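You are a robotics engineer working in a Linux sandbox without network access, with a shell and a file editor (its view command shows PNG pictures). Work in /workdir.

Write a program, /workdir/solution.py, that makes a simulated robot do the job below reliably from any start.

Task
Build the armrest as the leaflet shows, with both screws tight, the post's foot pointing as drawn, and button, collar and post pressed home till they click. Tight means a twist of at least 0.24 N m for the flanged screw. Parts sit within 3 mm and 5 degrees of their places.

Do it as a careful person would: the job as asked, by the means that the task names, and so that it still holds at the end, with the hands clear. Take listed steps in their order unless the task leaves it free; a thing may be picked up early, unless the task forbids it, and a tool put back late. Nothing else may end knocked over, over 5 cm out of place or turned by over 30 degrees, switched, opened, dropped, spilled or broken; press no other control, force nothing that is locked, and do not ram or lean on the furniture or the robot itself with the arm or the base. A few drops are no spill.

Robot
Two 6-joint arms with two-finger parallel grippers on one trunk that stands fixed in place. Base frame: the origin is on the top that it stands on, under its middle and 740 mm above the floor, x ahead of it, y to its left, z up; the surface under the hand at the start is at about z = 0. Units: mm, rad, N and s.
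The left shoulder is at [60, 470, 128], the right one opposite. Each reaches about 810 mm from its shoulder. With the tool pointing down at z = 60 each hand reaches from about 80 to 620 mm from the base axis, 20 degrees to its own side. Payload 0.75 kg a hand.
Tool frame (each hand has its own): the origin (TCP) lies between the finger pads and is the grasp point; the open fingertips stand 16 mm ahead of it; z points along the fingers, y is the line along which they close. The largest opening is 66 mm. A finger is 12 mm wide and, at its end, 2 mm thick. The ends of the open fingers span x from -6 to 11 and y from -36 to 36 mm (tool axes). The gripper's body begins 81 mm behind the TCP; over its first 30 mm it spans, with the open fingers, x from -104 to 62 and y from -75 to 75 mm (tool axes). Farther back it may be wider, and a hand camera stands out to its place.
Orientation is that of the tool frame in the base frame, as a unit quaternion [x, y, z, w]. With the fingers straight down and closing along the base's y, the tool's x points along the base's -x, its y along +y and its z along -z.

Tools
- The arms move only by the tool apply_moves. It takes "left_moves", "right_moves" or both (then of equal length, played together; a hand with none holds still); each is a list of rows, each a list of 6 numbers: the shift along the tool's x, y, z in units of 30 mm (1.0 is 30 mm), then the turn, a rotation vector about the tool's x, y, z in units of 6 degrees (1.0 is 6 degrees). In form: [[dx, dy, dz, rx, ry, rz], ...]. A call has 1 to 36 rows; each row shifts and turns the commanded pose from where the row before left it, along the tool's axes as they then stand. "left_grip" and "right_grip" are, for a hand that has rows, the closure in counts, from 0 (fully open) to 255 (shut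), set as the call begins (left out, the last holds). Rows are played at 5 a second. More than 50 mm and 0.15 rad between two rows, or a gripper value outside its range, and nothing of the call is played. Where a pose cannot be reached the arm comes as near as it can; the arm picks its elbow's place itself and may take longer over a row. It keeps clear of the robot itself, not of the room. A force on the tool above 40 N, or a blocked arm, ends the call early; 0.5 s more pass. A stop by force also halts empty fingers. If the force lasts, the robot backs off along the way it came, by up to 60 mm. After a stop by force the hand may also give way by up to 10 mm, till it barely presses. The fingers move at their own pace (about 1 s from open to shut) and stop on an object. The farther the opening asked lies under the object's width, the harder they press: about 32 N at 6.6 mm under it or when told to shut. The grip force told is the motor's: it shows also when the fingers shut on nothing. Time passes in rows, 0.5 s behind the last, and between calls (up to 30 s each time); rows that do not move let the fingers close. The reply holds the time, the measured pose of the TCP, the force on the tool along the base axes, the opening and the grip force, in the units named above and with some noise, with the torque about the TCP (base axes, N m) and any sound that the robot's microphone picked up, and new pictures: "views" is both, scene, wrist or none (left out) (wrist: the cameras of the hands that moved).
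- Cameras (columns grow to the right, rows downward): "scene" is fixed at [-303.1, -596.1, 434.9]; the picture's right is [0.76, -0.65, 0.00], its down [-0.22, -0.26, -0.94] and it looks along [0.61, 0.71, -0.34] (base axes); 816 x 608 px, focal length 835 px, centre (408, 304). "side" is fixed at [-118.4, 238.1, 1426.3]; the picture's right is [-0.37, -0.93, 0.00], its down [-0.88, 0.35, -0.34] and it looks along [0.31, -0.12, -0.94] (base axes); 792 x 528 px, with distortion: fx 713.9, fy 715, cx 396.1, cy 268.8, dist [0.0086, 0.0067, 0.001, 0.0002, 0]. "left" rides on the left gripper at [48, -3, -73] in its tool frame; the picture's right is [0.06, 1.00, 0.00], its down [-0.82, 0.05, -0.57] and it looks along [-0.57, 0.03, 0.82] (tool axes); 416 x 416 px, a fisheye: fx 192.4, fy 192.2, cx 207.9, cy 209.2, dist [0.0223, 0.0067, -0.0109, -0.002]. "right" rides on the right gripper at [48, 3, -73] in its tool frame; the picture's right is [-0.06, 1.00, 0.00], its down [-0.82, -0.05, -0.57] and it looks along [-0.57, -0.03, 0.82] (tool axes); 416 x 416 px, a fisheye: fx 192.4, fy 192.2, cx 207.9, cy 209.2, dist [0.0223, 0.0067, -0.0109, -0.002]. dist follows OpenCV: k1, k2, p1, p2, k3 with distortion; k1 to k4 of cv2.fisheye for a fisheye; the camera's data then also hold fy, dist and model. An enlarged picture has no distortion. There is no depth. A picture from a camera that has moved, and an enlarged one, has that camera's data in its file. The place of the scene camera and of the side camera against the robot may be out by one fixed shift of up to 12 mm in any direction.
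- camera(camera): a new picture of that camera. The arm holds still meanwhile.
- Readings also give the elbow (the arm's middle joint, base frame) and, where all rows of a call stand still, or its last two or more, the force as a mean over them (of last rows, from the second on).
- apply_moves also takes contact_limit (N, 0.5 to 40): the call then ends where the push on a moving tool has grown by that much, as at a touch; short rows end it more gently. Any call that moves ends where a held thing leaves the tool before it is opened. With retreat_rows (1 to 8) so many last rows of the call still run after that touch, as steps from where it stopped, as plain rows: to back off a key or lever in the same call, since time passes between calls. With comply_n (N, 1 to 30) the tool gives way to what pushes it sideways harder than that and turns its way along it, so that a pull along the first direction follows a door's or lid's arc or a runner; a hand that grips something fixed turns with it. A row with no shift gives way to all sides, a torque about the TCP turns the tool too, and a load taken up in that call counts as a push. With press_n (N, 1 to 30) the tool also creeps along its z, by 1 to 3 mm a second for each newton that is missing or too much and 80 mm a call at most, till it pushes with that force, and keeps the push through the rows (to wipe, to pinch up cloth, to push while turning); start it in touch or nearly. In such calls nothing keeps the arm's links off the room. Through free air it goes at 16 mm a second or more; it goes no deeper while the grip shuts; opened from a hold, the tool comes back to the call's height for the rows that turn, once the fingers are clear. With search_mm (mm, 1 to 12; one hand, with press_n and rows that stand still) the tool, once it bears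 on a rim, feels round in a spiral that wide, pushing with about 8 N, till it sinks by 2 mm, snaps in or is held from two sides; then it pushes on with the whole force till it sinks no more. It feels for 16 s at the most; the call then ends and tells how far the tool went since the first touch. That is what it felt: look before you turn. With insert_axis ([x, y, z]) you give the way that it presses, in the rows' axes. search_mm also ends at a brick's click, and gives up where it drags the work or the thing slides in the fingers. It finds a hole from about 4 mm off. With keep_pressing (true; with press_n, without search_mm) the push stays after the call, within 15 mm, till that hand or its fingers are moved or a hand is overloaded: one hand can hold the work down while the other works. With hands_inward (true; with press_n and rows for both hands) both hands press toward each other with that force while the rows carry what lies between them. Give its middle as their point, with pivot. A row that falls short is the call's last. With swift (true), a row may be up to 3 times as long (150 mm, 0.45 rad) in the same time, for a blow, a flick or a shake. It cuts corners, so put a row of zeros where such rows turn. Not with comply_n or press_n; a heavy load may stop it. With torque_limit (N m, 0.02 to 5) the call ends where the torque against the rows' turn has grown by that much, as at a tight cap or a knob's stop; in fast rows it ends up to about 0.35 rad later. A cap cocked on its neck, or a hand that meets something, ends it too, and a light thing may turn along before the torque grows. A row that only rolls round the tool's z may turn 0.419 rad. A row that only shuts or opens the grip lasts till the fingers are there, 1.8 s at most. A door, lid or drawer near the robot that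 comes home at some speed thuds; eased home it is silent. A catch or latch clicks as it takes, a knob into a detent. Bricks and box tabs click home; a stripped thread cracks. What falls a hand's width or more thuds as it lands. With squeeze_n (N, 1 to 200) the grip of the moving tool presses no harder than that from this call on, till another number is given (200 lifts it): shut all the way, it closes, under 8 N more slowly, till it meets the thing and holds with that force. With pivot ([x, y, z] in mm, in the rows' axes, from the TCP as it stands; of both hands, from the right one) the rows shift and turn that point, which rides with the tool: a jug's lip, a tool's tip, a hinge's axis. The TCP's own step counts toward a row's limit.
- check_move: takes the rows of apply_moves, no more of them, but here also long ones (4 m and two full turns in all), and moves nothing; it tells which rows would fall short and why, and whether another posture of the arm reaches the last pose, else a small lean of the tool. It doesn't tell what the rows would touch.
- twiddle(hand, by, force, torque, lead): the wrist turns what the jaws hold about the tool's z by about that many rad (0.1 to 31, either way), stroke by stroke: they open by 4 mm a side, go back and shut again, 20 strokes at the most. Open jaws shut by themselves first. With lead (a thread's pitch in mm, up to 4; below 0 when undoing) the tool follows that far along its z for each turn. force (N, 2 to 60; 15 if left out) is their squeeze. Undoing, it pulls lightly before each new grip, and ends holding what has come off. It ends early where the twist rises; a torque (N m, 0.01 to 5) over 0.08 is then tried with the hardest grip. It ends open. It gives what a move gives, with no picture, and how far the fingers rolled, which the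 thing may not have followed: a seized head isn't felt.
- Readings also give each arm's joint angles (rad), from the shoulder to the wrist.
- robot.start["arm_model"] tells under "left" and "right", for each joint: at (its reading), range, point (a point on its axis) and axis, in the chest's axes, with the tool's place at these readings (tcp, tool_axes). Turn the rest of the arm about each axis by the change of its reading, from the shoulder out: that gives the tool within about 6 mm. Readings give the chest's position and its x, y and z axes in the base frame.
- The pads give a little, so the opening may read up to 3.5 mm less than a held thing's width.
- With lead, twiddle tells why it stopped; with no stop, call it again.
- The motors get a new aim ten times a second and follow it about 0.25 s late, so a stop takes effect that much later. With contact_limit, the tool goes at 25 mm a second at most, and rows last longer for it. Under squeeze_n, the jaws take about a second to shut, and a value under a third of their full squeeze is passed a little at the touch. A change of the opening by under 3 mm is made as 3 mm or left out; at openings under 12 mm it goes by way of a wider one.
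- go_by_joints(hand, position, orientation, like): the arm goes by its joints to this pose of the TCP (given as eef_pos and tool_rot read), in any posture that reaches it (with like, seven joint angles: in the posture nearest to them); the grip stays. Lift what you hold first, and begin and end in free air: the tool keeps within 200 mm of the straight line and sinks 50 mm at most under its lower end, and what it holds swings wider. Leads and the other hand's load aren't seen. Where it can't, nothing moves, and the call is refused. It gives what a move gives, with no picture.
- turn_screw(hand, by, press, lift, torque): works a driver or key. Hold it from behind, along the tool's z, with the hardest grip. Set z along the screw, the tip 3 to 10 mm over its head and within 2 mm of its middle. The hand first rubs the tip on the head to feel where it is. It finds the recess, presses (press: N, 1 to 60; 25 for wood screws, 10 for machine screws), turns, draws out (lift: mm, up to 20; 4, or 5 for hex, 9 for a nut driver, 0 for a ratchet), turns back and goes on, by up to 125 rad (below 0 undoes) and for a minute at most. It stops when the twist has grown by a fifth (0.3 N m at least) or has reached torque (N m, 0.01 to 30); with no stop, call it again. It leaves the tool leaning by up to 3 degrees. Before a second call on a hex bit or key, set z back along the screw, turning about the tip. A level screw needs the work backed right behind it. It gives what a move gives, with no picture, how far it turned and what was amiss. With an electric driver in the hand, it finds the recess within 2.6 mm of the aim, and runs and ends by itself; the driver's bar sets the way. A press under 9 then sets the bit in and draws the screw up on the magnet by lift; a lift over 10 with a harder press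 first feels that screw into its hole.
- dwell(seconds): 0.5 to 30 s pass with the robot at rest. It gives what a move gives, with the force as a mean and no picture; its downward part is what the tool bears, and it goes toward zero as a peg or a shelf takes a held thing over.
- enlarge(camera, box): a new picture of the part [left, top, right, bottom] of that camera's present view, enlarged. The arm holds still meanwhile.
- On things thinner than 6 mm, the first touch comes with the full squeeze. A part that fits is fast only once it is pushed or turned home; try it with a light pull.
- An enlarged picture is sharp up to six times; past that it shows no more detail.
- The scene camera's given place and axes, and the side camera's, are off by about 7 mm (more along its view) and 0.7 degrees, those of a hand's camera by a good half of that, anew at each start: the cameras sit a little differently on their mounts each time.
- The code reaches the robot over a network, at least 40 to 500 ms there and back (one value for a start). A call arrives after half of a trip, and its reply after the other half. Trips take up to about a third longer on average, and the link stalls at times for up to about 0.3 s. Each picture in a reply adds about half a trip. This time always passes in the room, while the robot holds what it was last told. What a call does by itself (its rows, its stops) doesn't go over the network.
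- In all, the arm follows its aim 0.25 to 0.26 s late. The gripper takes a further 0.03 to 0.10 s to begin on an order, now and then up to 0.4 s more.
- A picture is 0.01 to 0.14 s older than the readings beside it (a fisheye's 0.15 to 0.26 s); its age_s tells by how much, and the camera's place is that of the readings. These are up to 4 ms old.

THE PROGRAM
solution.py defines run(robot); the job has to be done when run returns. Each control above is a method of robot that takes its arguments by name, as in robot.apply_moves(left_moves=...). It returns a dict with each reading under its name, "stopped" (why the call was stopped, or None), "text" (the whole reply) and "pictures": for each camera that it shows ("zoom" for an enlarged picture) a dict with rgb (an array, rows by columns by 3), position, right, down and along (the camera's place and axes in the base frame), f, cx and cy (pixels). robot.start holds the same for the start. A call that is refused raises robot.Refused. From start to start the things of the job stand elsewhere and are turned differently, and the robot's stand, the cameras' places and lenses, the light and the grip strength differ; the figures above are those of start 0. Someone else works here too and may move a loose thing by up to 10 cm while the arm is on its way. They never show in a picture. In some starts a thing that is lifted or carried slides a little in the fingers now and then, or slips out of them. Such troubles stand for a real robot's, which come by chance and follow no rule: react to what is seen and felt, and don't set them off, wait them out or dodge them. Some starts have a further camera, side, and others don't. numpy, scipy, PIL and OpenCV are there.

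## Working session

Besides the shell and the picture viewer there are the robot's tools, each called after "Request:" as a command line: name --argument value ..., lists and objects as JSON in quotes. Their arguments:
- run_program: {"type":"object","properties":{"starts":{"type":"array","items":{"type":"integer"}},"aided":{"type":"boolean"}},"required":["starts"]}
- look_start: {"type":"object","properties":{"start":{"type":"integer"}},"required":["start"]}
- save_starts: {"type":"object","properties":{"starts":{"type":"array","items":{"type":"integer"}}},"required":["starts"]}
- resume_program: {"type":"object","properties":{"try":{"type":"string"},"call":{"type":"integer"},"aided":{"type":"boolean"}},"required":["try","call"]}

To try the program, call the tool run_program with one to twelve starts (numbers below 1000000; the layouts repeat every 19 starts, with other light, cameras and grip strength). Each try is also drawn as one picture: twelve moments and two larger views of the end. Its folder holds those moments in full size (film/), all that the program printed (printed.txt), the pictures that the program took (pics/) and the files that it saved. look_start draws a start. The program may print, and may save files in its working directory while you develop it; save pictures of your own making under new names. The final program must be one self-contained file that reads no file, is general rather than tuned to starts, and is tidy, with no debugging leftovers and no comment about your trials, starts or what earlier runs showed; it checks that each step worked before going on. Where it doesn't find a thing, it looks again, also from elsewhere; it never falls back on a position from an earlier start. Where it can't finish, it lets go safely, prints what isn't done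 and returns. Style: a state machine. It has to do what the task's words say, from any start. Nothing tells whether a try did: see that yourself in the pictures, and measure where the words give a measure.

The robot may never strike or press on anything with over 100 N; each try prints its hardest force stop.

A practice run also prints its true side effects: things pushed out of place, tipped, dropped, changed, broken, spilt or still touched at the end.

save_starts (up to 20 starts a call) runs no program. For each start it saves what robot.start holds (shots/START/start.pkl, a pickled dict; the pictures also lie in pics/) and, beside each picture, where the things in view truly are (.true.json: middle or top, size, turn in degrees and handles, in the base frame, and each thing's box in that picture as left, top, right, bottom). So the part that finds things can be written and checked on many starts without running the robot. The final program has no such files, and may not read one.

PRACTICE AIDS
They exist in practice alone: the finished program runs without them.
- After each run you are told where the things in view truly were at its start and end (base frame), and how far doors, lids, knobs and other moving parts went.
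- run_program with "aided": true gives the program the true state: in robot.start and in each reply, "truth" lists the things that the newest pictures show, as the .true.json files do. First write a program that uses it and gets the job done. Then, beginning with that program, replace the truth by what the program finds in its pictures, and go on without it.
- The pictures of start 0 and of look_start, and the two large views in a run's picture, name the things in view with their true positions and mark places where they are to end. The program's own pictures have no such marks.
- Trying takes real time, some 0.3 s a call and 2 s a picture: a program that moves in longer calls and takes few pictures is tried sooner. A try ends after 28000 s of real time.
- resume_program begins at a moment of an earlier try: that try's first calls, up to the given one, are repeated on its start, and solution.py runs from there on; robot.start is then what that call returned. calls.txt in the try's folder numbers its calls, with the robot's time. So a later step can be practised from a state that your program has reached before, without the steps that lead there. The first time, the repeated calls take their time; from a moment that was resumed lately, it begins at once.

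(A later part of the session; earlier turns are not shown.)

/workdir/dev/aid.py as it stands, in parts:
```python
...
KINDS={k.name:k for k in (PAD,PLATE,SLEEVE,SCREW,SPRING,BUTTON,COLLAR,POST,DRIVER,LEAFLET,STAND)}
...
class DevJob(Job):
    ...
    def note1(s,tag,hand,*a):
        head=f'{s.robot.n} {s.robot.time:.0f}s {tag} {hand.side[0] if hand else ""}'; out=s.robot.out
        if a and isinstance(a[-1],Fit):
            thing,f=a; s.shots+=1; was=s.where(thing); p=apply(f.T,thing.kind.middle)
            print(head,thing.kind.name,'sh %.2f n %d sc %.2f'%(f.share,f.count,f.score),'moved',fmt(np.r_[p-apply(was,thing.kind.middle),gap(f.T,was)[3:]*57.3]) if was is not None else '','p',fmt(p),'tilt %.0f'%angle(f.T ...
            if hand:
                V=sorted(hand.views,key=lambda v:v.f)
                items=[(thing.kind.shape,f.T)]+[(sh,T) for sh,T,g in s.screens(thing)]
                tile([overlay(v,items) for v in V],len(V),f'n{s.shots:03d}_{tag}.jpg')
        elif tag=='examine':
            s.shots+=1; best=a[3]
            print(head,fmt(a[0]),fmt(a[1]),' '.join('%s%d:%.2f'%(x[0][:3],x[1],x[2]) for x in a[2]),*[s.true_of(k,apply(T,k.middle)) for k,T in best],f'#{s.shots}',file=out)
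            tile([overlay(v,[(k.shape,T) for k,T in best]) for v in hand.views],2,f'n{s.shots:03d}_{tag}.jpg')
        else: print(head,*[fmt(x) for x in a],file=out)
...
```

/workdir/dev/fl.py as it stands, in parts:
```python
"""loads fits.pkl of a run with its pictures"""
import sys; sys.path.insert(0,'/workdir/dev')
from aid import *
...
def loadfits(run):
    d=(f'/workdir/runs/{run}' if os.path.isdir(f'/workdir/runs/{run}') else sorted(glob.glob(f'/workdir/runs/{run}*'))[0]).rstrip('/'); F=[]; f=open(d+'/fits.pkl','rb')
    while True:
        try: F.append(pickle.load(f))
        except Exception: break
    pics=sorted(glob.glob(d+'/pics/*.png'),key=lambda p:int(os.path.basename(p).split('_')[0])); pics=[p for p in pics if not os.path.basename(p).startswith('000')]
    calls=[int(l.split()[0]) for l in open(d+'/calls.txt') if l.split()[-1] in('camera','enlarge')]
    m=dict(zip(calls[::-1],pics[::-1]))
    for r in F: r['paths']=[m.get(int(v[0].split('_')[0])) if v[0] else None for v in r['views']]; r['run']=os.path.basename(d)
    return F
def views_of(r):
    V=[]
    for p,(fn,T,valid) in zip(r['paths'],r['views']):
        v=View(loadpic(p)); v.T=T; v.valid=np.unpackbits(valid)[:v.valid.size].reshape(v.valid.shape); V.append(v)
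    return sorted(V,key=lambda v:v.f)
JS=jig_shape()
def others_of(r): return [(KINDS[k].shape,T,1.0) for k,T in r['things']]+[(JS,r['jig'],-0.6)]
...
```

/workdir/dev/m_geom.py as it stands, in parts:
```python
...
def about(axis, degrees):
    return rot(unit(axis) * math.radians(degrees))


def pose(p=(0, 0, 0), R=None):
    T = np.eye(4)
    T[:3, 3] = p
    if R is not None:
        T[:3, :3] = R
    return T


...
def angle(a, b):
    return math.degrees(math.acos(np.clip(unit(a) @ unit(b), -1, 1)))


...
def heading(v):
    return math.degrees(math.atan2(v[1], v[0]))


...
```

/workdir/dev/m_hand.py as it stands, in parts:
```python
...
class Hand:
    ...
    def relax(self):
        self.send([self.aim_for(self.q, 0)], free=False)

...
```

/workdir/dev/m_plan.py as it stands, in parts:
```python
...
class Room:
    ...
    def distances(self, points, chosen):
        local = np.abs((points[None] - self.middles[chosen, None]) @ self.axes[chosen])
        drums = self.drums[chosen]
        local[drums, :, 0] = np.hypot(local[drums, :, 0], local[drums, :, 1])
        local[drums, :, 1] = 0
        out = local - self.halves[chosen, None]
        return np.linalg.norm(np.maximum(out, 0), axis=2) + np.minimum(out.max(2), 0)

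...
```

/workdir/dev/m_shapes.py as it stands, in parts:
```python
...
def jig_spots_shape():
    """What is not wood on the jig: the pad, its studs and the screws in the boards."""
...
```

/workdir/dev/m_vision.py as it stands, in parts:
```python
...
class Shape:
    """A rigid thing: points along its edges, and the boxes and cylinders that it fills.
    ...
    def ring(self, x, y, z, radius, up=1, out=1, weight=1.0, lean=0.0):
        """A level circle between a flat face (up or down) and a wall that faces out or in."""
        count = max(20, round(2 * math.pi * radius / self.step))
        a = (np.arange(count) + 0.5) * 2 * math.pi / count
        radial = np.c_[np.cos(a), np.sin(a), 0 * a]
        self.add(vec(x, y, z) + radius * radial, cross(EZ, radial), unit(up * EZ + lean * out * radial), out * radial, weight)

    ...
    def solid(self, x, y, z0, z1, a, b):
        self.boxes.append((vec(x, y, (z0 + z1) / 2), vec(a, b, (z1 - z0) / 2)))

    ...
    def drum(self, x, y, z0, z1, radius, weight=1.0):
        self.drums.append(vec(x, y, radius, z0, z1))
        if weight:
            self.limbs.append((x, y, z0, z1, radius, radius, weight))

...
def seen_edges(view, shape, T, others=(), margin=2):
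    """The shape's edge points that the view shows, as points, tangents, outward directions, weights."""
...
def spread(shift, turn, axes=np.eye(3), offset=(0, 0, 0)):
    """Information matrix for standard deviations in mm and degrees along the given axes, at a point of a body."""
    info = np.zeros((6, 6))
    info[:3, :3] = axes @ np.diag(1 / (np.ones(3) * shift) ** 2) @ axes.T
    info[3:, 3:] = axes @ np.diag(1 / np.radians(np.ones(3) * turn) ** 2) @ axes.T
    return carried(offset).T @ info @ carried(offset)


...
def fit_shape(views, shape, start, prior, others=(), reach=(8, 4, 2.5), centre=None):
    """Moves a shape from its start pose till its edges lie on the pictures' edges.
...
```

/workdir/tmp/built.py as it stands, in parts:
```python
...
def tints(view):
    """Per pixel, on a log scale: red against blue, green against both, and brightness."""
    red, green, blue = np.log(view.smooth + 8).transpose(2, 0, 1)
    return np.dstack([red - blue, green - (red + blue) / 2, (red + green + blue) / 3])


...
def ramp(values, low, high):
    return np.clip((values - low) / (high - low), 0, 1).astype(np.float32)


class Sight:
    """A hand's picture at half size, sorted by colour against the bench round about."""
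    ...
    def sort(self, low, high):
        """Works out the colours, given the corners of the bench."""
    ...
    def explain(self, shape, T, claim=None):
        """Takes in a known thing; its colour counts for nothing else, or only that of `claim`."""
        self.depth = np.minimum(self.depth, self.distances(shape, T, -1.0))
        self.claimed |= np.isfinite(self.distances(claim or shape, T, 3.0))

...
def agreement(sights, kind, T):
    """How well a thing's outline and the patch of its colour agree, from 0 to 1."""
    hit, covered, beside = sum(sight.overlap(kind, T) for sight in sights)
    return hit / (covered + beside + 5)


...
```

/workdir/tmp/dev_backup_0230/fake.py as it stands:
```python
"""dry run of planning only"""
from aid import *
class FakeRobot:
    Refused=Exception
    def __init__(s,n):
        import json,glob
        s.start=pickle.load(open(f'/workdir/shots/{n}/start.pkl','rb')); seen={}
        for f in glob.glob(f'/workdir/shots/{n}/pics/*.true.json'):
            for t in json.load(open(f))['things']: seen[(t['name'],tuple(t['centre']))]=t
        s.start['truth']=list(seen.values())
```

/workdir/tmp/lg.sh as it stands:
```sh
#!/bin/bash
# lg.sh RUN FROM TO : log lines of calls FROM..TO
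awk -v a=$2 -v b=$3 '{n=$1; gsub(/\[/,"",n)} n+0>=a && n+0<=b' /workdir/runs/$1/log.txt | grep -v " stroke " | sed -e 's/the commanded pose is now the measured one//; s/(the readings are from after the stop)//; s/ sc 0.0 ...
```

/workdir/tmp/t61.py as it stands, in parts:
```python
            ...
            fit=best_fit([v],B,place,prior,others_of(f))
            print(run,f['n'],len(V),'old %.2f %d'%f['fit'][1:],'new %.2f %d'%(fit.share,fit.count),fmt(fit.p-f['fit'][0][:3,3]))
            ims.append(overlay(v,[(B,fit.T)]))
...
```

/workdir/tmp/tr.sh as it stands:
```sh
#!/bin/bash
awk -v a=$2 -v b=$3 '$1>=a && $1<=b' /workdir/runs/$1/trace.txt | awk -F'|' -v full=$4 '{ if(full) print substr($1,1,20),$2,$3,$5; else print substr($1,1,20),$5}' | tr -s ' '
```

```bash
cd /workdir; tmp/lg.sh 050_start6 549 615 165 | grep -v "refit"; tmp/tr.sh 050_start6 557 615 | head -64
```

```text
554 799s hold r screwdriver sh 0.76 n 297 moved [-0.2 0.4 3.2 1.5 1.0 0.2] p [392.1 56.8 183.7] tilt 2 ERR [-1.9 2.6 5.7] yaw -39 tilt 89 z 76.0 #75
557 802s hold r screwdriver sh 0.64 n 103 moved [0.82 -0.43 -0.40 -0.02 -0.13 -0.01] p [392.0 57.2 166.1] tilt 2 ERR [-1.0 3.0 5.1] yaw -27 tilt 88 z 58.0 #77
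561 806s felt r -6.38 [4.1 1.5 6.2]
562 808s turn r 3 [392.3 64.3 55.9] [6.5 5.2 15.7] [0.08 -0.09 0.17] 32.00
563 809s turn r 6 [393.3 64.6 56.0] [6.2 5.8 11.8] [0.20 -0.14 0.18] 32.00
564 810s turn r 9 [393.7 63.0 55.4] [5.3 4.6 9.3] [0.15 -0.22 0.21] 32.00
565 812s turn r 12 [393.5 61.8 56.8] [-1.3 -6.5 7.2] [-0.24 -0.05 0.20] 32.00
566 813s turn r 15 [393.4 60.3 54.9] [0.2 -6.9 4.8] [-0.08 -0.29 0.18] 31.70
567 814s turn r 18 [390.8 59.3 54.6] [-2.1 -8.1 6.8] [-0.16 -0.16 0.15] 31.70
568 816s turn r 21 [390.3 59.4 54.6] [-0.7 -9.1 9.2] [-0.16 -0.30 0.16] 31.70
573 822s hold r screwdriver sh 0.68 n 83 moved [-2.2 2.1 -0.1 1.6 1.1 -0.3] p [388.2 61.6 165.7] tilt 4 ERR [-1.7 4.4 -1.3] yaw 62 tilt 91 z 65.0 #79
581 831s felt r -0.89 [0.5 -2.0 6.9]
582 832s turn r 3 [390.1 62.0 54.3] [7.0 6.1 12.0] [0.20 -0.04 0.12] 31.40
583 834s turn r 6 [390.2 60.3 53.9] [4.2 4.2 10.5] [0.27 -0.06 0.18] 31.40
584 835s turn r 9 [390.2 59.4 53.5] [4.3 4.4 10.6] [0.26 -0.16 0.23] 31.40
585 836s turn r 12 [387.4 58.0 54.8] [-1.4 -4.0 7.0] [0.24 -0.09 0.23] 31.40
586 838s turn r 15 [384.9 56.7 52.7] [-1.7 -5.2 5.5] [0.19 -0.17 0.17] 31.40
587 839s turn r 18 [384.0 58.1 52.9] [-1.6 -5.5 7.3] [0.31 -0.21 0.18] 31.40
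588 840s turn r 21 [383.2 60.1 52.8] [-1.9 -7.1 9.3] [0.13 -0.15 0.13] 31.40
593 848s hold r screwdriver sh 0.66 n 109 moved [-1.6 5.6 -0.4 3.8 0.8 -0.1] p [388.2 64.2 165.4] tilt 6 ERR [-1.8 5.0 -2.6] yaw 82 tilt 93 z 66.0 #81
603 858s felt r 2.06 [2.3 0.5 6.3]
604 859s turn r 3 [391.5 60.9 55.1] [6.8 4.7 14.2] [-0.02 -0.05 0.10] 31.40
605 861s turn r 6 [392.0 60.9 54.7] [6.0 3.0 12.5] [0.10 0.05 0.20] 31.40
606 862s turn r 9 [392.1 59.7 54.2] [3.8 3.7 10.8] [0.29 -0.14 0.19] 31.40
607 863s turn r 12 [390.6 59.5 55.4] [-2.3 -5.2 6.1] [-0.21 0.12 0.15] 31.40
608 865s turn r 15 [389.0 57.7 53.4] [-1.5 -5.2 5.9] [0.31 -0.25 0.18] 31.40
609 866s turn r 18 [388.0 58.1 53.4] [-2.1 -7.1 7.9] [0.09 -0.11 0.14] 31.40
610 867s turn r 21 [387.3 59.2 53.4] [-0.8 -7.5 8.3] [0.23 -0.26 0.15] 31.40
615 874s hold r screwdriver sh 0.63 n 80 moved [-1.7 6.1 -0.7 4.5 2.2 2.0] p [387.7 62.2 161.1] tilt 8 ERR [-1.3 7.0 -2.9] yaw 70 tilt 93 z 61.0 #83
615 TROUBLE TIGHTEN Trouble: the screwdriver has swung in the fingers ['run', 'do_tighten', 'tighten', 'sight_tip']
558 r 1 settle [392.3 60.8 63.4] [-6.4 -5.2 1.6] -0.08 32.0
559 r 1 settle [392.5 60.9 63.4] [-5.0 -5.5 1.5] -0.02 32.0
560 r 1 settle [392.2 61.2 63.2] [2.7 0.9 4.3] 0.12 32.0
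561 r 1 settle [391.9 61.9 63.3] [4.1 1.5 6.2] 0.15 32.0
562 r 4 tighten [392.3 64.3 55.9] [6.5 5.2 15.7] 0.17 32.0
563 r 3 tighten [393.3 64.6 56.0] [6.2 5.8 11.8] 0.18 32.0
564 r 3 tighten [393.7 63.0 55.4] [5.3 4.6 9.3] 0.21 32.0
565 r 3 tighten [393.5 61.8 56.8] [-1.3 -6.5 7.2] 0.20 32.0
566 r 3 tighten [393.4 60.3 54.9] [0.2 -6.9 4.8] 0.18 31.7
567 r 3 tighten [390.8 59.3 54.6] [-2.1 -8.1 6.8] 0.15 31.7
568 r 3 tighten [390.3 59.4 54.6] [-0.7 -9.1 9.2] 0.16 31.7
569 r 1 rise [378.7 64.7 64.3] [2.5 9.3 -0.7] 0.14 31.7
570 r 17 tighten [390.4 62.9 64.8] [-10.1 -9.0 -3.3] -0.14 31.4
571 r 1 tighten [391.1 62.7 64.6] [-11.1 -7.8 -3.5] -0.16 31.4
572 r 1 tighten [391.3 62.8 64.3] [-10.1 -8.3 -3.1] -0.16 31.4
574 r 2 settle [392.3 63.1 69.4] [1.7 0.8 -3.5] -0.17 31.4
575 r 1 settle [392.6 61.6 60.9] [2.5 1.4 0.5] 0.11 31.4
576 r 2 settle [393.7 61.7 63.3] [-9.8 -9.5 -4.0] -0.15 31.4
577 r 1 settle [392.1 61.6 63.1] [2.8 2.7 1.0] 0.03 31.4
578 r 1 settle [391.6 61.7 62.9] [2.3 2.6 1.5] 0.08 31.4
579 r 4 lower [390.4 61.3 57.8] [0.8 -0.6 3.6] 0.15 31.4
580 r 2 lower [390.0 62.1 57.6] [4.7 2.2 5.6] 0.12 31.4
581 r 2 lower [389.8 62.8 57.6] [0.5 -2.0 6.9] 0.10 31.4
582 r 4 tighten [390.1 62.0 54.3] [7.0 6.1 12.0] 0.12 31.4
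583 r 3 tighten [390.2 60.3 53.9] [4.2 4.2 10.5] 0.18 31.4
584 r 3 tighten [390.2 59.4 53.5] [4.3 4.4 10.6] 0.23 31.4
585 r 3 tighten [387.4 58.0 54.8] [-1.4 -4.0 7.0] 0.23 31.4
586 r 3 tighten [384.9 56.7 52.7] [-1.7 -5.2 5.5] 0.17 31.4
587 r 3 tighten [384.0 58.1 52.9] [-1.6 -5.5 7.3] 0.18 31.4
588 r 3 tighten [383.2 60.1 52.8] [-1.9 -7.1 9.3] 0.13 31.4
589 r 2 rise [376.4 61.1 69.3] [3.9 12.2 0.3] 0.02 31.4
590 r 17 tighten [389.6 62.5 68.6] [-10.1 -8.8 -3.6] -0.13 31.4
591 r 2 tighten [390.5 61.9 64.4] [-11.0 -8.3 -3.5] -0.12 31.4
592 r 1 tighten [390.6 61.9 64.4] [-10.0 -8.1 -3.3] -0.15 31.4
594 r 2 settle [390.5 61.3 68.7] [4.0 3.5 -1.4] 0.06 31.4
595 r 1 settle [393.9 61.6 65.0] [1.40 1.00 1.80] 0.11 31.4
596 r 1 settle [390.2 59.9 56.0] [4.3 3.6 2.3] 0.16 31.4
597 r 2 settle [389.4 61.4 59.0] [-9.5 -8.7 -3.6] -0.02 31.4
598 r 2 settle [390.6 62.0 67.6] [7.9 7.6 0.4] -0.11 31.4
599 r 1 settle [390.1 61.9 60.6] [-2.1 -1.4 0.1] 0.02 31.4
600 r 1 settle [389.5 62.2 60.6] [2.9 4.2 -2.2] -0.15 31.4
601 r 1 settle [390.8 60.8 62.9] [-1.3 -0.2 -4.9] -0.12 31.4
602 r 4 lower [391.5 61.2 54.4] [-0.4 -1.3 4.1] 0.19 31.4
603 r 2 lower [391.7 61.4 54.4] [2.3 0.5 6.3] 0.16 31.4
604 r 4 tighten [391.5 60.9 55.1] [6.8 4.7 14.2] 0.10 31.4
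605 r 3 tighten [392.0 60.9 54.7] [6.0 3.0 12.5] 0.20 31.4
606 r 3 tighten [392.1 59.7 54.2] [3.8 3.7 10.8] 0.19 31.4
607 r 3 tighten [390.6 59.5 55.4] [-2.3 -5.2 6.1] 0.15 31.4
608 r 3 tighten [389.0 57.7 53.4] [-1.5 -5.2 5.9] 0.18 31.4
609 r 3 tighten [388.0 58.1 53.4] [-2.1 -7.1 7.9] 0.14 31.4
610 r 3 tighten [387.3 59.2 53.4] [-0.8 -7.5 8.3] 0.15 31.4
611 r 2 rise [379.1 60.1 62.9] [1.7 5.6 -2.5] -0.01 31.0
612 r 17 tighten [391.3 62.6 65.4] [-9.4 -8.1 -3.9] -0.17 31.0
613 r 1 tighten [392.2 62.3 62.1] [9.4 8.1 1.7] 0.12 31.0
614 r 1 tighten [391.8 61.5 60.5] [9.6 8.9 1.3] 0.17 31.0
```

```bash
cd /workdir; tmp/tr.sh 050_start6 561 572 1; tmp/tr.sh 050_start6 581 591 1; echo; for r in 050_start3 050_start5 050_start7 050_start9 050_start15 050_start1 050_start4 050_start16 049_start0 049_start2 049_start6; do echo $r $(grep -c "felt r" runs/$r/log.txt) $(grep " hold r screwdriver" runs/$r/log.txt | sed -e 's/.*moved \[\([^]]*\)\].*/\1/' | awk '{printf "%.1f ", $4}'); done
```

```text
561 r 1 settle dq 1 0 0 2 -1 -2 a-q 5 -1 -9 4 1 2 [391.9 61.9 63.3] [4.1 1.5 6.2] 0.15 32.0
562 r 4 tighten dq 35 -168 309 59 -308 -21 a-q 5 3 27 -16 -11 -2 [392.3 64.3 55.9] [6.5 5.2 15.7] 0.17 32.0
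563 r 3 tighten dq 64 -146 269 175 -338 -105 a-q 6 -0 20 -10 -12 8 [393.3 64.6 56.0] [6.2 5.8 11.8] 0.18 32.0
564 r 3 tighten dq 107 -77 124 181 -356 -75 a-q 8 0 16 2 -13 14 [393.7 63.0 55.4] [5.3 4.6 9.3] 0.21 32.0
565 r 3 tighten dq 114 -7 -6 51 -356 82 a-q 10 6 -5 -35 -12 55 [393.5 61.8 56.8] [-1.3 -6.5 7.2] 0.20 32.0
566 r 3 tighten dq 114 45 -58 9 -360 110 a-q 9 9 -8 15 -6 14 [393.4 60.3 54.9] [0.2 -6.9 4.8] 0.18 31.7
567 r 3 tighten dq 79 122 -224 197 -340 -110 a-q 9 19 -13 20 -12 11 [390.8 59.3 54.6] [-2.1 -8.1 6.8] 0.15 31.7
568 r 3 tighten dq 49 179 -320 80 -337 -43 a-q 9 25 -17 31 -14 5 [390.3 59.4 54.6] [-0.7 -9.1 9.2] 0.16 31.7
569 r 1 rise dq 10 -16 -15 34 -19 1 a-q -1 -53 -2 -2 5 3 [378.7 64.7 64.3] [2.5 9.3 -0.7] 0.14 31.7
570 r 17 tighten dq -574 71 -107 -790 2431 187 a-q -5 -8 -15 9 6 -2 [390.4 62.9 64.8] [-10.1 -9.0 -3.3] -0.14 31.4
571 r 1 tighten dq -4 5 -5 6 4 -0 a-q -5 -7 -19 10 8 5 [391.1 62.7 64.6] [-11.1 -7.8 -3.5] -0.16 31.4
572 r 1 tighten dq -0 1 -1 0 -0 -0 a-q -4 -8 -18 10 8 5 [391.3 62.8 64.3] [-10.1 -8.3 -3.1] -0.16 31.4
581 r 2 lower dq -1 2 -0 5 -0 -0 a-q 4 7 0 2 -2 5 [389.8 62.8 57.6] [0.5 -2.0 6.9] 0.10 31.4
582 r 4 tighten dq 43 -206 370 37 -330 -52 a-q 3 -2 21 -17 -10 3 [390.1 62.0 54.3] [7.0 6.1 12.0] 0.12 31.4
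583 r 3 tighten dq 59 -153 280 157 -340 -77 a-q 3 -2 23 3 -11 -12 [390.2 60.3 53.9] [4.2 4.2 10.5] 0.18 31.4
584 r 3 tighten dq 109 -90 157 252 -364 -142 a-q 5 0 17 -1 -12 6 [390.2 59.4 53.5] [4.3 4.4 10.6] 0.23 31.4
585 r 3 tighten dq 121 -11 -1 48 -358 95 a-q 4 8 -5 -31 -8 35 [387.4 58.0 54.8] [-1.4 -4.0 7.0] 0.23 31.4
586 r 3 tighten dq 117 45 -65 51 -352 73 a-q 3 15 -10 3 -12 4 [384.9 56.7 52.7] [-1.7 -5.2 5.5] 0.17 31.4
587 r 3 tighten dq 75 139 -262 222 -353 -131 a-q 3 18 -8 16 -13 -5 [384.0 58.1 52.9] [-1.6 -5.5 7.3] 0.18 31.4
588 r 3 tighten dq 48 186 -332 69 -341 -30 a-q 1 19 -6 26 -12 -9 [383.2 60.1 52.8] [-1.9 -7.1 9.3] 0.13 31.4
589 r 2 rise dq 1 -32 -7 32 -10 -15 a-q 1 -51 1 -6 -2 6 [376.4 61.1 69.3] [3.9 12.2 0.3] 0.02 31.4
590 r 17 tighten dq -567 92 -129 -882 2449 270 a-q -5 -7 -20 7 7 6 [389.6 62.5 68.6] [-10.1 -8.8 -3.6] -0.13 31.4
591 r 2 tighten dq -2 13 -12 -2 6 4 a-q -5 -10 -15 7 4 5 [390.5 61.9 64.4] [-11.0 -8.3 -3.5] -0.12 31.4

050_start3 9 1.8 -0.1 -1.1 1.0 0.9 2.0 0.9 -1.8 3.5 1.2 1.0
050_start5 5 1.9 0.4 2.4 2.7 1.9 -0.2 0.3
050_start7 4 1.2 1.3 3.3 -3.3 2.7 -1.5
050_start9 6 1.4 -0.0 2.0 -1.0 2.2 3.9 0.3 0.9 -0.4 -0.1
050_start15 5 3.2 -1.9 2.8 2.7 0.0 12.6 0.7 0.1 5.3 -0.0
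050_start1 4 1.7 0.3 -0.8 0.1 0.4
050_start4 5 0.8 0.2 -0.3 0.0 -0.2 0.3 5.2
050_start16 3 1.9 0.3 0.3 -0.5 6.6
049_start0 3 1.5 0.3 3.0 -0.1 0.7
049_start2 4 1.8 -2.1 3.5 4.6 -0.6 -0.9
049_start6 5 7.5 8.0 -0.6 3.0 0.1 1.9 0.5 -0.3
```

```bash
cd /workdir
cat > tmp/t81.py <<'E'
import sys; sys.path.insert(0,'/workdir/dev')
from fl import *
def coil(s):
    far=np.median(np.linalg.norm(s.floor-s.eye,axis=2))
    size=max(3,int(2.2*s.view.f/far)|1)
    b=np.ascontiguousarray(tints(s.view)[::2,::2,2]); k=cv2.getStructuringElement(cv2.MORPH_ELLIPSE,(size,size))
    return cv2.morphologyEx(b,cv2.MORPH_CLOSE,k)-cv2.morphologyEx(b,cv2.MORPH_OPEN,k),size
ims=[]
for d in sorted(glob.glob('/workdir/runs/0[45][09]_start*')):
    if not os.path.exists(d+'/fits.pkl') or '040' in d: continue
    for r in loadfits(os.path.basename(d)):
        if r['by']=='inspect' and r['kind'] in('spring','screw') and all(r['paths']):
            v=views_of(r)[-1]; s=Sight(v); s.explain(JS,r['jig'],jig_spots_shape())
            s.sort((50,-500),r['jig'][:2,3]+(330,560)); T=r['fit'][0]
            c,size=coil(s); cov=np.isfinite(s.distances(KINDS[r['kind']].shape,T))
            if r['kind']=='spring':
                a0=agreement([s],SPRING,T); g=s.maps['grey']; out=[]
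                for lo,hi in((.2,.4),(.3,.6),(.45,.8)):
                    s.maps['grey']=ramp(c,lo,hi); a=agreement([s],SPRING,T); s.maps['grey']=np.maximum(g,ramp(c,lo,hi)); out.append('%.2f/%.2f'%(a,agreement([s],SPRING,T)))
                print(r['run'],r['n'],'tilt %.0f'%angle(T[:3,2],EZ),'sh %.2f'%r['fit'][1],'old %.2f'%a0,*out,size,'med %.2f'%np.median(c[cov]))
                ims+= [v.rgb[::2,::2],np.uint8(np.clip(c*255,0,255))[...,None].repeat(3,2)]
            elif r['n']%3==0: print('   screw med %.2f'%np.median(c[cov]))
ims=ims[:36]; ims+=[ims[0]*0]*(-len(ims)%6)
cv2.imwrite('/workdir/tmp/m.jpg',np.vstack([np.hstack(ims[i:i+6]) for i in range(0,len(ims),6)])[...,::-1])
E
python tmp/t81.py
```

```text
049_start0 560 tilt 0 sh 1.00 old 0.52 0.60/0.62 0.48/0.54 0.38/0.52 13 med 0.41
049_start2 609 tilt 3 sh 0.82 old 0.90 0.90/0.92 0.85/0.93 0.52/0.91 13 med 0.63
   screw med 0.14
   screw med 0.14
049_start6 552 tilt 3 sh 0.85 old 0.94 0.90/0.93 0.83/0.94 0.49/0.94 13 med 0.61
   screw med 0.04
   screw med 0.04
   screw med 0.12
050_start1 604 tilt 3 sh 0.71 old 0.92 0.83/0.91 0.58/0.92 0.26/0.93 13 med 0.48
   screw med 0.23
050_start15 874 tilt 91 sh 0.65 old 0.30 0.80/0.80 0.75/0.76 0.64/0.66 13 med 0.85
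050_start15 1123 tilt 93 sh 0.67 old 0.75 0.86/0.87 0.81/0.84 0.71/0.82 13 med 0.84
050_start16 495 tilt 1 sh 0.78 old 0.88 0.91/0.93 0.83/0.93 0.51/0.90 13 med 0.62
050_start16 523 tilt 0 sh 0.89 old 0.00 0.00/0.00 0.00/0.00 0.00/0.00 9 med 0.97
   screw med 0.14
   screw med 0.32
050_start3 668 tilt 1 sh 0.80 old 0.87 0.89/0.91 0.72/0.90 0.29/0.88 13 med 0.54
   screw med 0.14
050_start4 549 tilt 3 sh 1.00 old 0.67 0.36/0.47 0.29/0.60 0.19/0.67 13 med 0.34
050_start4 732 tilt 89 sh 0.82 old 0.60 0.72/0.74 0.70/0.76 0.57/0.72 13 med 0.70
050_start5 526 tilt 2 sh 0.82 old 0.93 0.94/0.96 0.90/0.95 0.68/0.94 13 med 0.71
   screw med 0.13
050_start6 1074 tilt 2 sh 0.84 old 0.93 0.88/0.91 0.73/0.93 0.39/0.93 13 med 0.55
050_start7 573 tilt 1 sh 0.82 old 0.87 0.90/0.92 0.74/0.90 0.35/0.88 13 med 0.55
   screw med 0.01
   screw med 0.13
   screw med 0.09
   screw med 0.09
050_start9 746 tilt 1 sh 0.83 old 0.67 0.61/0.74 0.36/0.70 0.14/0.68 13 med 0.38
```

View /workdir/tmp/m.jpg

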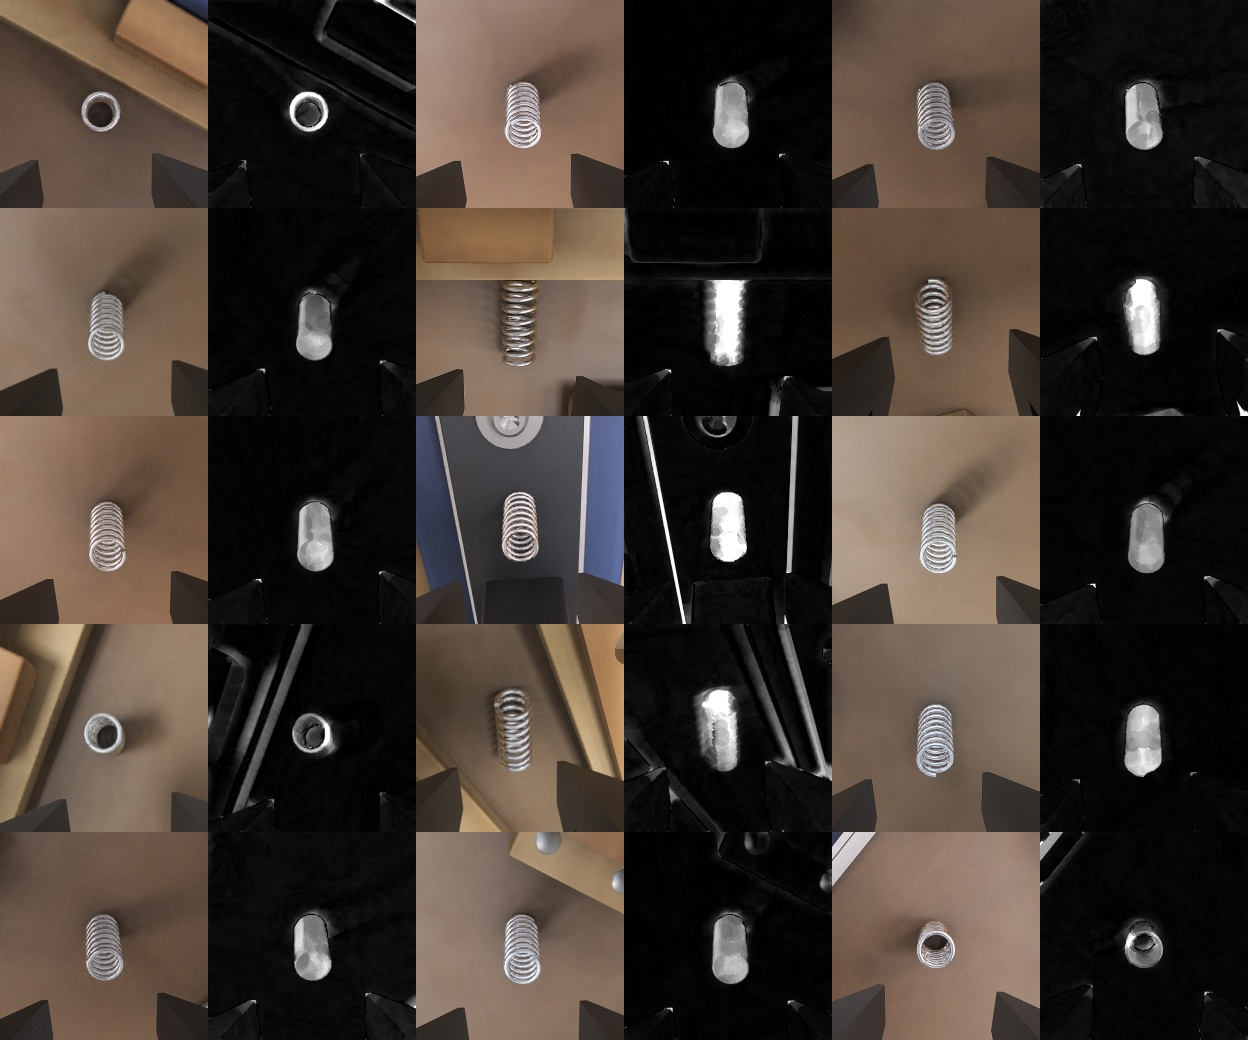

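```bash
cd /workdir; cat > tmp/t82.py <<'E'
import sys; sys.path.insert(0,'/workdir/dev')
from fl import *
B=Shape(0.8); B.drum(BOSS,0,FLANGE_TOP,BOSS_TOP,9.3); B.ring(BOSS,0,BOSS_TOP-0.3,9.2); B.ring(BOSS,0,BOSS_TOP-1,6.35,out=-1)
TW=Shape(); TW.solid(0,0,0,100,25.6,15.6); TW.solid(0,0,0,7,100,21)
for d in sorted(glob.glob('/workdir/runs/0[45][09]_start*')):
    if not os.path.exists(d+'/fits.pkl') or '040' in d: continue
    for r in loadfits(os.path.basename(d)):
        if r['by'] in('inspect','<listcomp>','confirm') and r['kind']=='sleeve' and all(r['paths']) and r['fit'][1]>0.6:
            if r['by']!='inspect' and abs(r['start'][2,3]-42)>2: continue
            v=views_of(r)[-1]; T=r['fit'][0]; out=[]
            for O in (T,T@pose(R=about(EZ,180))):
                oth=others_of(r)+[(TW,T,1.0)]
                n=len(seen_edges(v,B,O,oth)[0])
                f=fit_shape([v],B,O,spread(0.8,0.2),oth,(4,2.5,2))
                out.append('n %3d sh %.2f ev %5.0f'%(n,f.share,(f.share-0.45)*n))
            yaw=heading(T[:3,0]); ty=r['truth'][0]['yaw'] if r['truth'] else 999
            print(r['run'],r['n'],r['by'][:7],'ok ' if abs((yaw-ty+180)%360-180)<30 else 'BAD',' | '.join(out),'f %.0f'%v.f)
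E
python tmp/t82.py
```

```text
049_start0 115 inspect ok  n 112 sh 0.73 ev    31 | n   0 sh 0.00 ev    -0 f 192
049_start0 210 confirm ok  n 112 sh 0.55 ev    12 | n  91 sh 0.27 ev   -16 f 192
049_start2 113 inspect ok  n   0 sh 0.00 ev    -0 | n 112 sh 0.07 ev   -42 f 192
049_start2 156 confirm ok  n   0 sh 0.00 ev    -0 | n 112 sh 0.58 ev    15 f 192
049_start6 110 inspect ok  n  72 sh 0.81 ev    26 | n 100 sh 0.11 ev   -34 f 192
049_start6 139 confirm ok  n 112 sh 0.67 ev    25 | n  87 sh 0.00 ev   -39 f 192
050_start1 143 inspect ok  n 112 sh 0.75 ev    33 | n   0 sh 0.00 ev    -0 f 192
050_start1 176 confirm ok  n 112 sh 0.64 ev    21 | n  14 sh 0.00 ev    -6 f 192
050_start10 119 inspect ok  n  98 sh 0.79 ev    33 | n  98 sh 0.00 ev   -44 f 192
050_start10 142 confirm ok  n 100 sh 0.80 ev    35 | n  96 sh 0.00 ev   -43 f 192
050_start15 369 inspect ok  n 112 sh 0.75 ev    34 | n   0 sh 0.00 ev    -0 f 192
050_start15 395 confirm ok  n 112 sh 0.74 ev    32 | n   0 sh 0.00 ev    -0 f 192
050_start16 129 inspect BAD n   0 sh 0.00 ev    -0 | n  72 sh 0.74 ev    21 f 192
050_start16 150 confirm BAD n   0 sh 0.00 ev    -0 | n  72 sh 0.65 ev    15 f 192
050_start3 107 inspect ok  n   0 sh 0.00 ev    -0 | n  72 sh 0.00 ev   -32 f 192
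050_start3 139 confirm ok  n   0 sh 0.00 ev    -0 | n  72 sh 0.18 ev   -19 f 192
050_start4 122 inspect BAD n   0 sh 0.00 ev    -0 | n  72 sh 0.56 ev     8 f 192
050_start4 155 confirm BAD n   0 sh 0.00 ev    -0 | n  72 sh 0.65 ev    15 f 192
050_start5 114 inspect ok  n 112 sh 0.78 ev    37 | n  81 sh 0.00 ev   -36 f 194
050_start5 147 confirm ok  n 112 sh 0.82 ev    41 | n  62 sh 0.00 ev   -28 f 198
050_start6 104 inspect ok  n  89 sh 0.74 ev    26 | n 100 sh 0.00 ev   -45 f 192
050_start6 132 confirm ok  n  94 sh 0.67 ev    21 | n 112 sh 0.14 ev   -34 f 192
050_start7 103 inspect ok  n  98 sh 0.74 ev    29 | n 104 sh 0.30 ev   -15 f 192
050_start7 133 inspect ok  n 102 sh 0.82 ev    38 | n  96 sh 0.03 ev   -40 f 192
050_start7 162 confirm ok  n 102 sh 0.69 ev    25 | n 112 sh 0.46 ev     1 f 193
050_start9 110 inspect ok  n  72 sh 0.72 ev    20 | n   0 sh 0.00 ev    -0 f 192
050_start9 157 confirm ok  n  72 sh 0.78 ev    24 | n   0 sh 0.00 ev    -0 f 192
```

```bash
cd /workdir; cat tmp/t50.py; cat tmp/t67.py; cat dev/fake.py
```

```text
import sys; sys.path.insert(0,'/workdir/dev')
from fake import *
class Plan(Job):
    def note(s,*a): pass
    def find_studs(s): pass
    def search(s,*a): pass
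    def pick(s,thing,take): s.take=take; return True
    def shift(s,thing,p):
        p=p[1:]
        s.line+=f' <{thing.kind.name[:3]} {p[0].hand.side[0]}{tl(p[0])}/{tl(p[1])} z{p[0].grasp.point[2]:.0f} to {fmt(apply(p[1].place,thing.kind.middle)[:2].round())} tilt {angle(p[1].place[:3,2],EZ):.0f}>'
        thing.T=p[1].place; s.shifts=getattr(s,'shifts',0)+1
        if thing.kind is SCREW and 100>angle(thing.T[:3,2],EZ)>70: thing.T=pose(thing.middle*(1,1,0),about(EZ,heading(thing.T[:3,2])+90))@SCREW.rests[1]
    def mount(s,thing):
        t0=time.time(); leaves=s.leaves(thing); offers=s.offers(leaves)
        try:
            s.fetch(thing,offers); take=s.take
            lv=leaves[take.hand][take.grasp]; s.line+=f' {thing.kind.name[:3]}:{take.hand.side[0]}{tl(take)}/{tl(lv)}{"h"*(take.grasp.ledge>0)}({take.cost:.0f})'
        except Trouble as e: s.line+=f' {thing.kind.name[:3]}:NONE{[len(v) for v in leaves.values()]}@{fmt(thing.middle.round())}{fmt(thing.T[:3,2])}'
        if time.time()-t0>5: s.line+='[%.0fs]'%(time.time()-t0)
        thing.T=s.seats[thing].T; thing.fixed=True
tl=lambda st:'%.0f'%angle(st.T[:3,2],-EZ)
def dry(c,name,driver=True):
    c.__class__=Plan; c.line=name
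    if c.missing(): print(name,'missing',[t.kind.name for t in c.missing()]); return
    t0=time.time()
    try: c.do_arrange()
    except Trouble as e: c.line+=f' ARR:{e}'
    c.line+=' A[%.0fs]'%(time.time()-t0)
    for f in (c.do_plate,c.do_sleeve,c.do_insert): f()
    if driver:
        h=c.hands[1]; take=c.best_take(c.driver,c.driver.T,{h:dict.fromkeys(DRIVING,0)}); c.line+=' drv:'+('%.0f'%take.cost if take else 'NONE')
    for f in (c.do_spring,c.do_button,c.do_collar,c.do_post): f()
    print(c.line,flush=True)
if __name__=='__main__':
    for n in (range(int(sys.argv[1]),19,2) if len(sys.argv)==2 else map(int,sys.argv[2:])): dry(fake_job(n),f'{n:2d}')
"""random placements of one small part"""
from t50 import *
rng=np.random.default_rng(int(sys.argv[1]))
for it in range(int(sys.argv[2])):
    n=rng.integers(19); c=fake_job(n); c.__class__=Plan; c.line=f'{n:2d}'
    parts=[*c.screws,c.spring,c.button,c.collar]; th=parts[rng.integers(5)]; k=th.kind
    rest=k.rests[0 if rng.random()<0.6 or k in (BUTTON,COLLAR) else rng.integers(1,len(k.rests))]
    room=Planner(c,c.hands[0],th).room
    while True:
        p=vec(rng.uniform(120,620),rng.uniform(-340,290),0)
        if min(np.linalg.norm((p-h.chain.shoulder)[:2]) for h in c.hands)>645 or np.linalg.norm(p)<130: continue
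        th.T=pose(p,about(EZ,rng.uniform(0,360)*(not k.round or abs(rest[2,2])<0.99)))@rest
        if room.clearance(th.balls())>0.1: break
    c.line+=f' {k.name[:3]} {fmt((p-c.jig[:3,3])[:2].round())} jig {fmt(c.jig[:2,3])} tilt {angle(th.T[:3,2],EZ):.0f} cl {room.clearance(th.balls()):.0f}:'
    c.pair_screws(); 
    if k is SCREW: th=min(c.screws,key=lambda s:np.linalg.norm(s.middle[:2]-p[:2]))
    try: c.keep_in_reach(th)
    except Trouble as e: c.line+=' ARR'
    for part in c.seats:
        if part is th: break
        part.T,part.fixed=c.seats[part].T,True
    c.mount(th)
    if 'NONE' in c.line or '<' in c.line: print(c.line,flush=True)
"""dry run of planning only"""
from aid import *
import json,glob
class FakeRobot:
    Refused=Exception
    def __init__(s,n):
        s.start=pickle.load(open(f'/workdir/shots/{n}/start.pkl','rb')); seen={}
        for f in glob.glob(f'/workdir/shots/{n}/pics/*.true.json'):
            for t in json.load(open(f))['things']: seen[(t['name'],tuple(t['centre']))]=t
        s.start['truth']=list(seen.values())
def fake_job(n):
    r=FakeRobot(n); c=Job(r); screws=list(c.screws)
    for t in r.start['truth']:
        p=vec(*t['centre']); R=about(EZ,t['yaw'])
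        if t['name']=='leaflet': c.leaflet.T=pose((p[0],p[1],0),about(EZ,t['yaw']+90))@pose((-96.5,0,0))
        elif t['name']=='cross screwdriver': c.driver.T=driver_pose(t)
        elif t['name']=='arm pad': c.jig=pose(p*(1,1,0)); c.pad.T=c.jig.copy()
        elif t['name']=='arm post':
            fs=[f for f in glob.glob('/workdir/tmp/big_*.pkl') if int(f.split('start')[-1][:-4])%19==n%19]
            if fs:
                M=pickle.load(open('/workdir/runs/'+fs[0].split('big_')[1][:-4]+'/survey.pkl','rb'))['M']
                c.post.T=inv(M)@dict(pickle.load(open(fs[0],'rb')))['post']
            else:
                R=about(EZ,304 if n==0 else t['yaw'])@about(EY,-88.5); c.post.T=pose(p-R@POST.middle,R)
        elif t['name'] in NAMES:
            kind=NAMES[t['name']]; th=screws.pop() if kind is SCREW else [x for x in c.things if x.kind is kind][0]
            rest=min(kind.rests,key=lambda T:abs(angle(T[:3,2],EZ)-t['tilt']))
            th.T=pose((p[0],p[1],min(LEVELS,key=lambda l:abs(l-t['foot_top_z'][0]))),R)@rest
    return c
```

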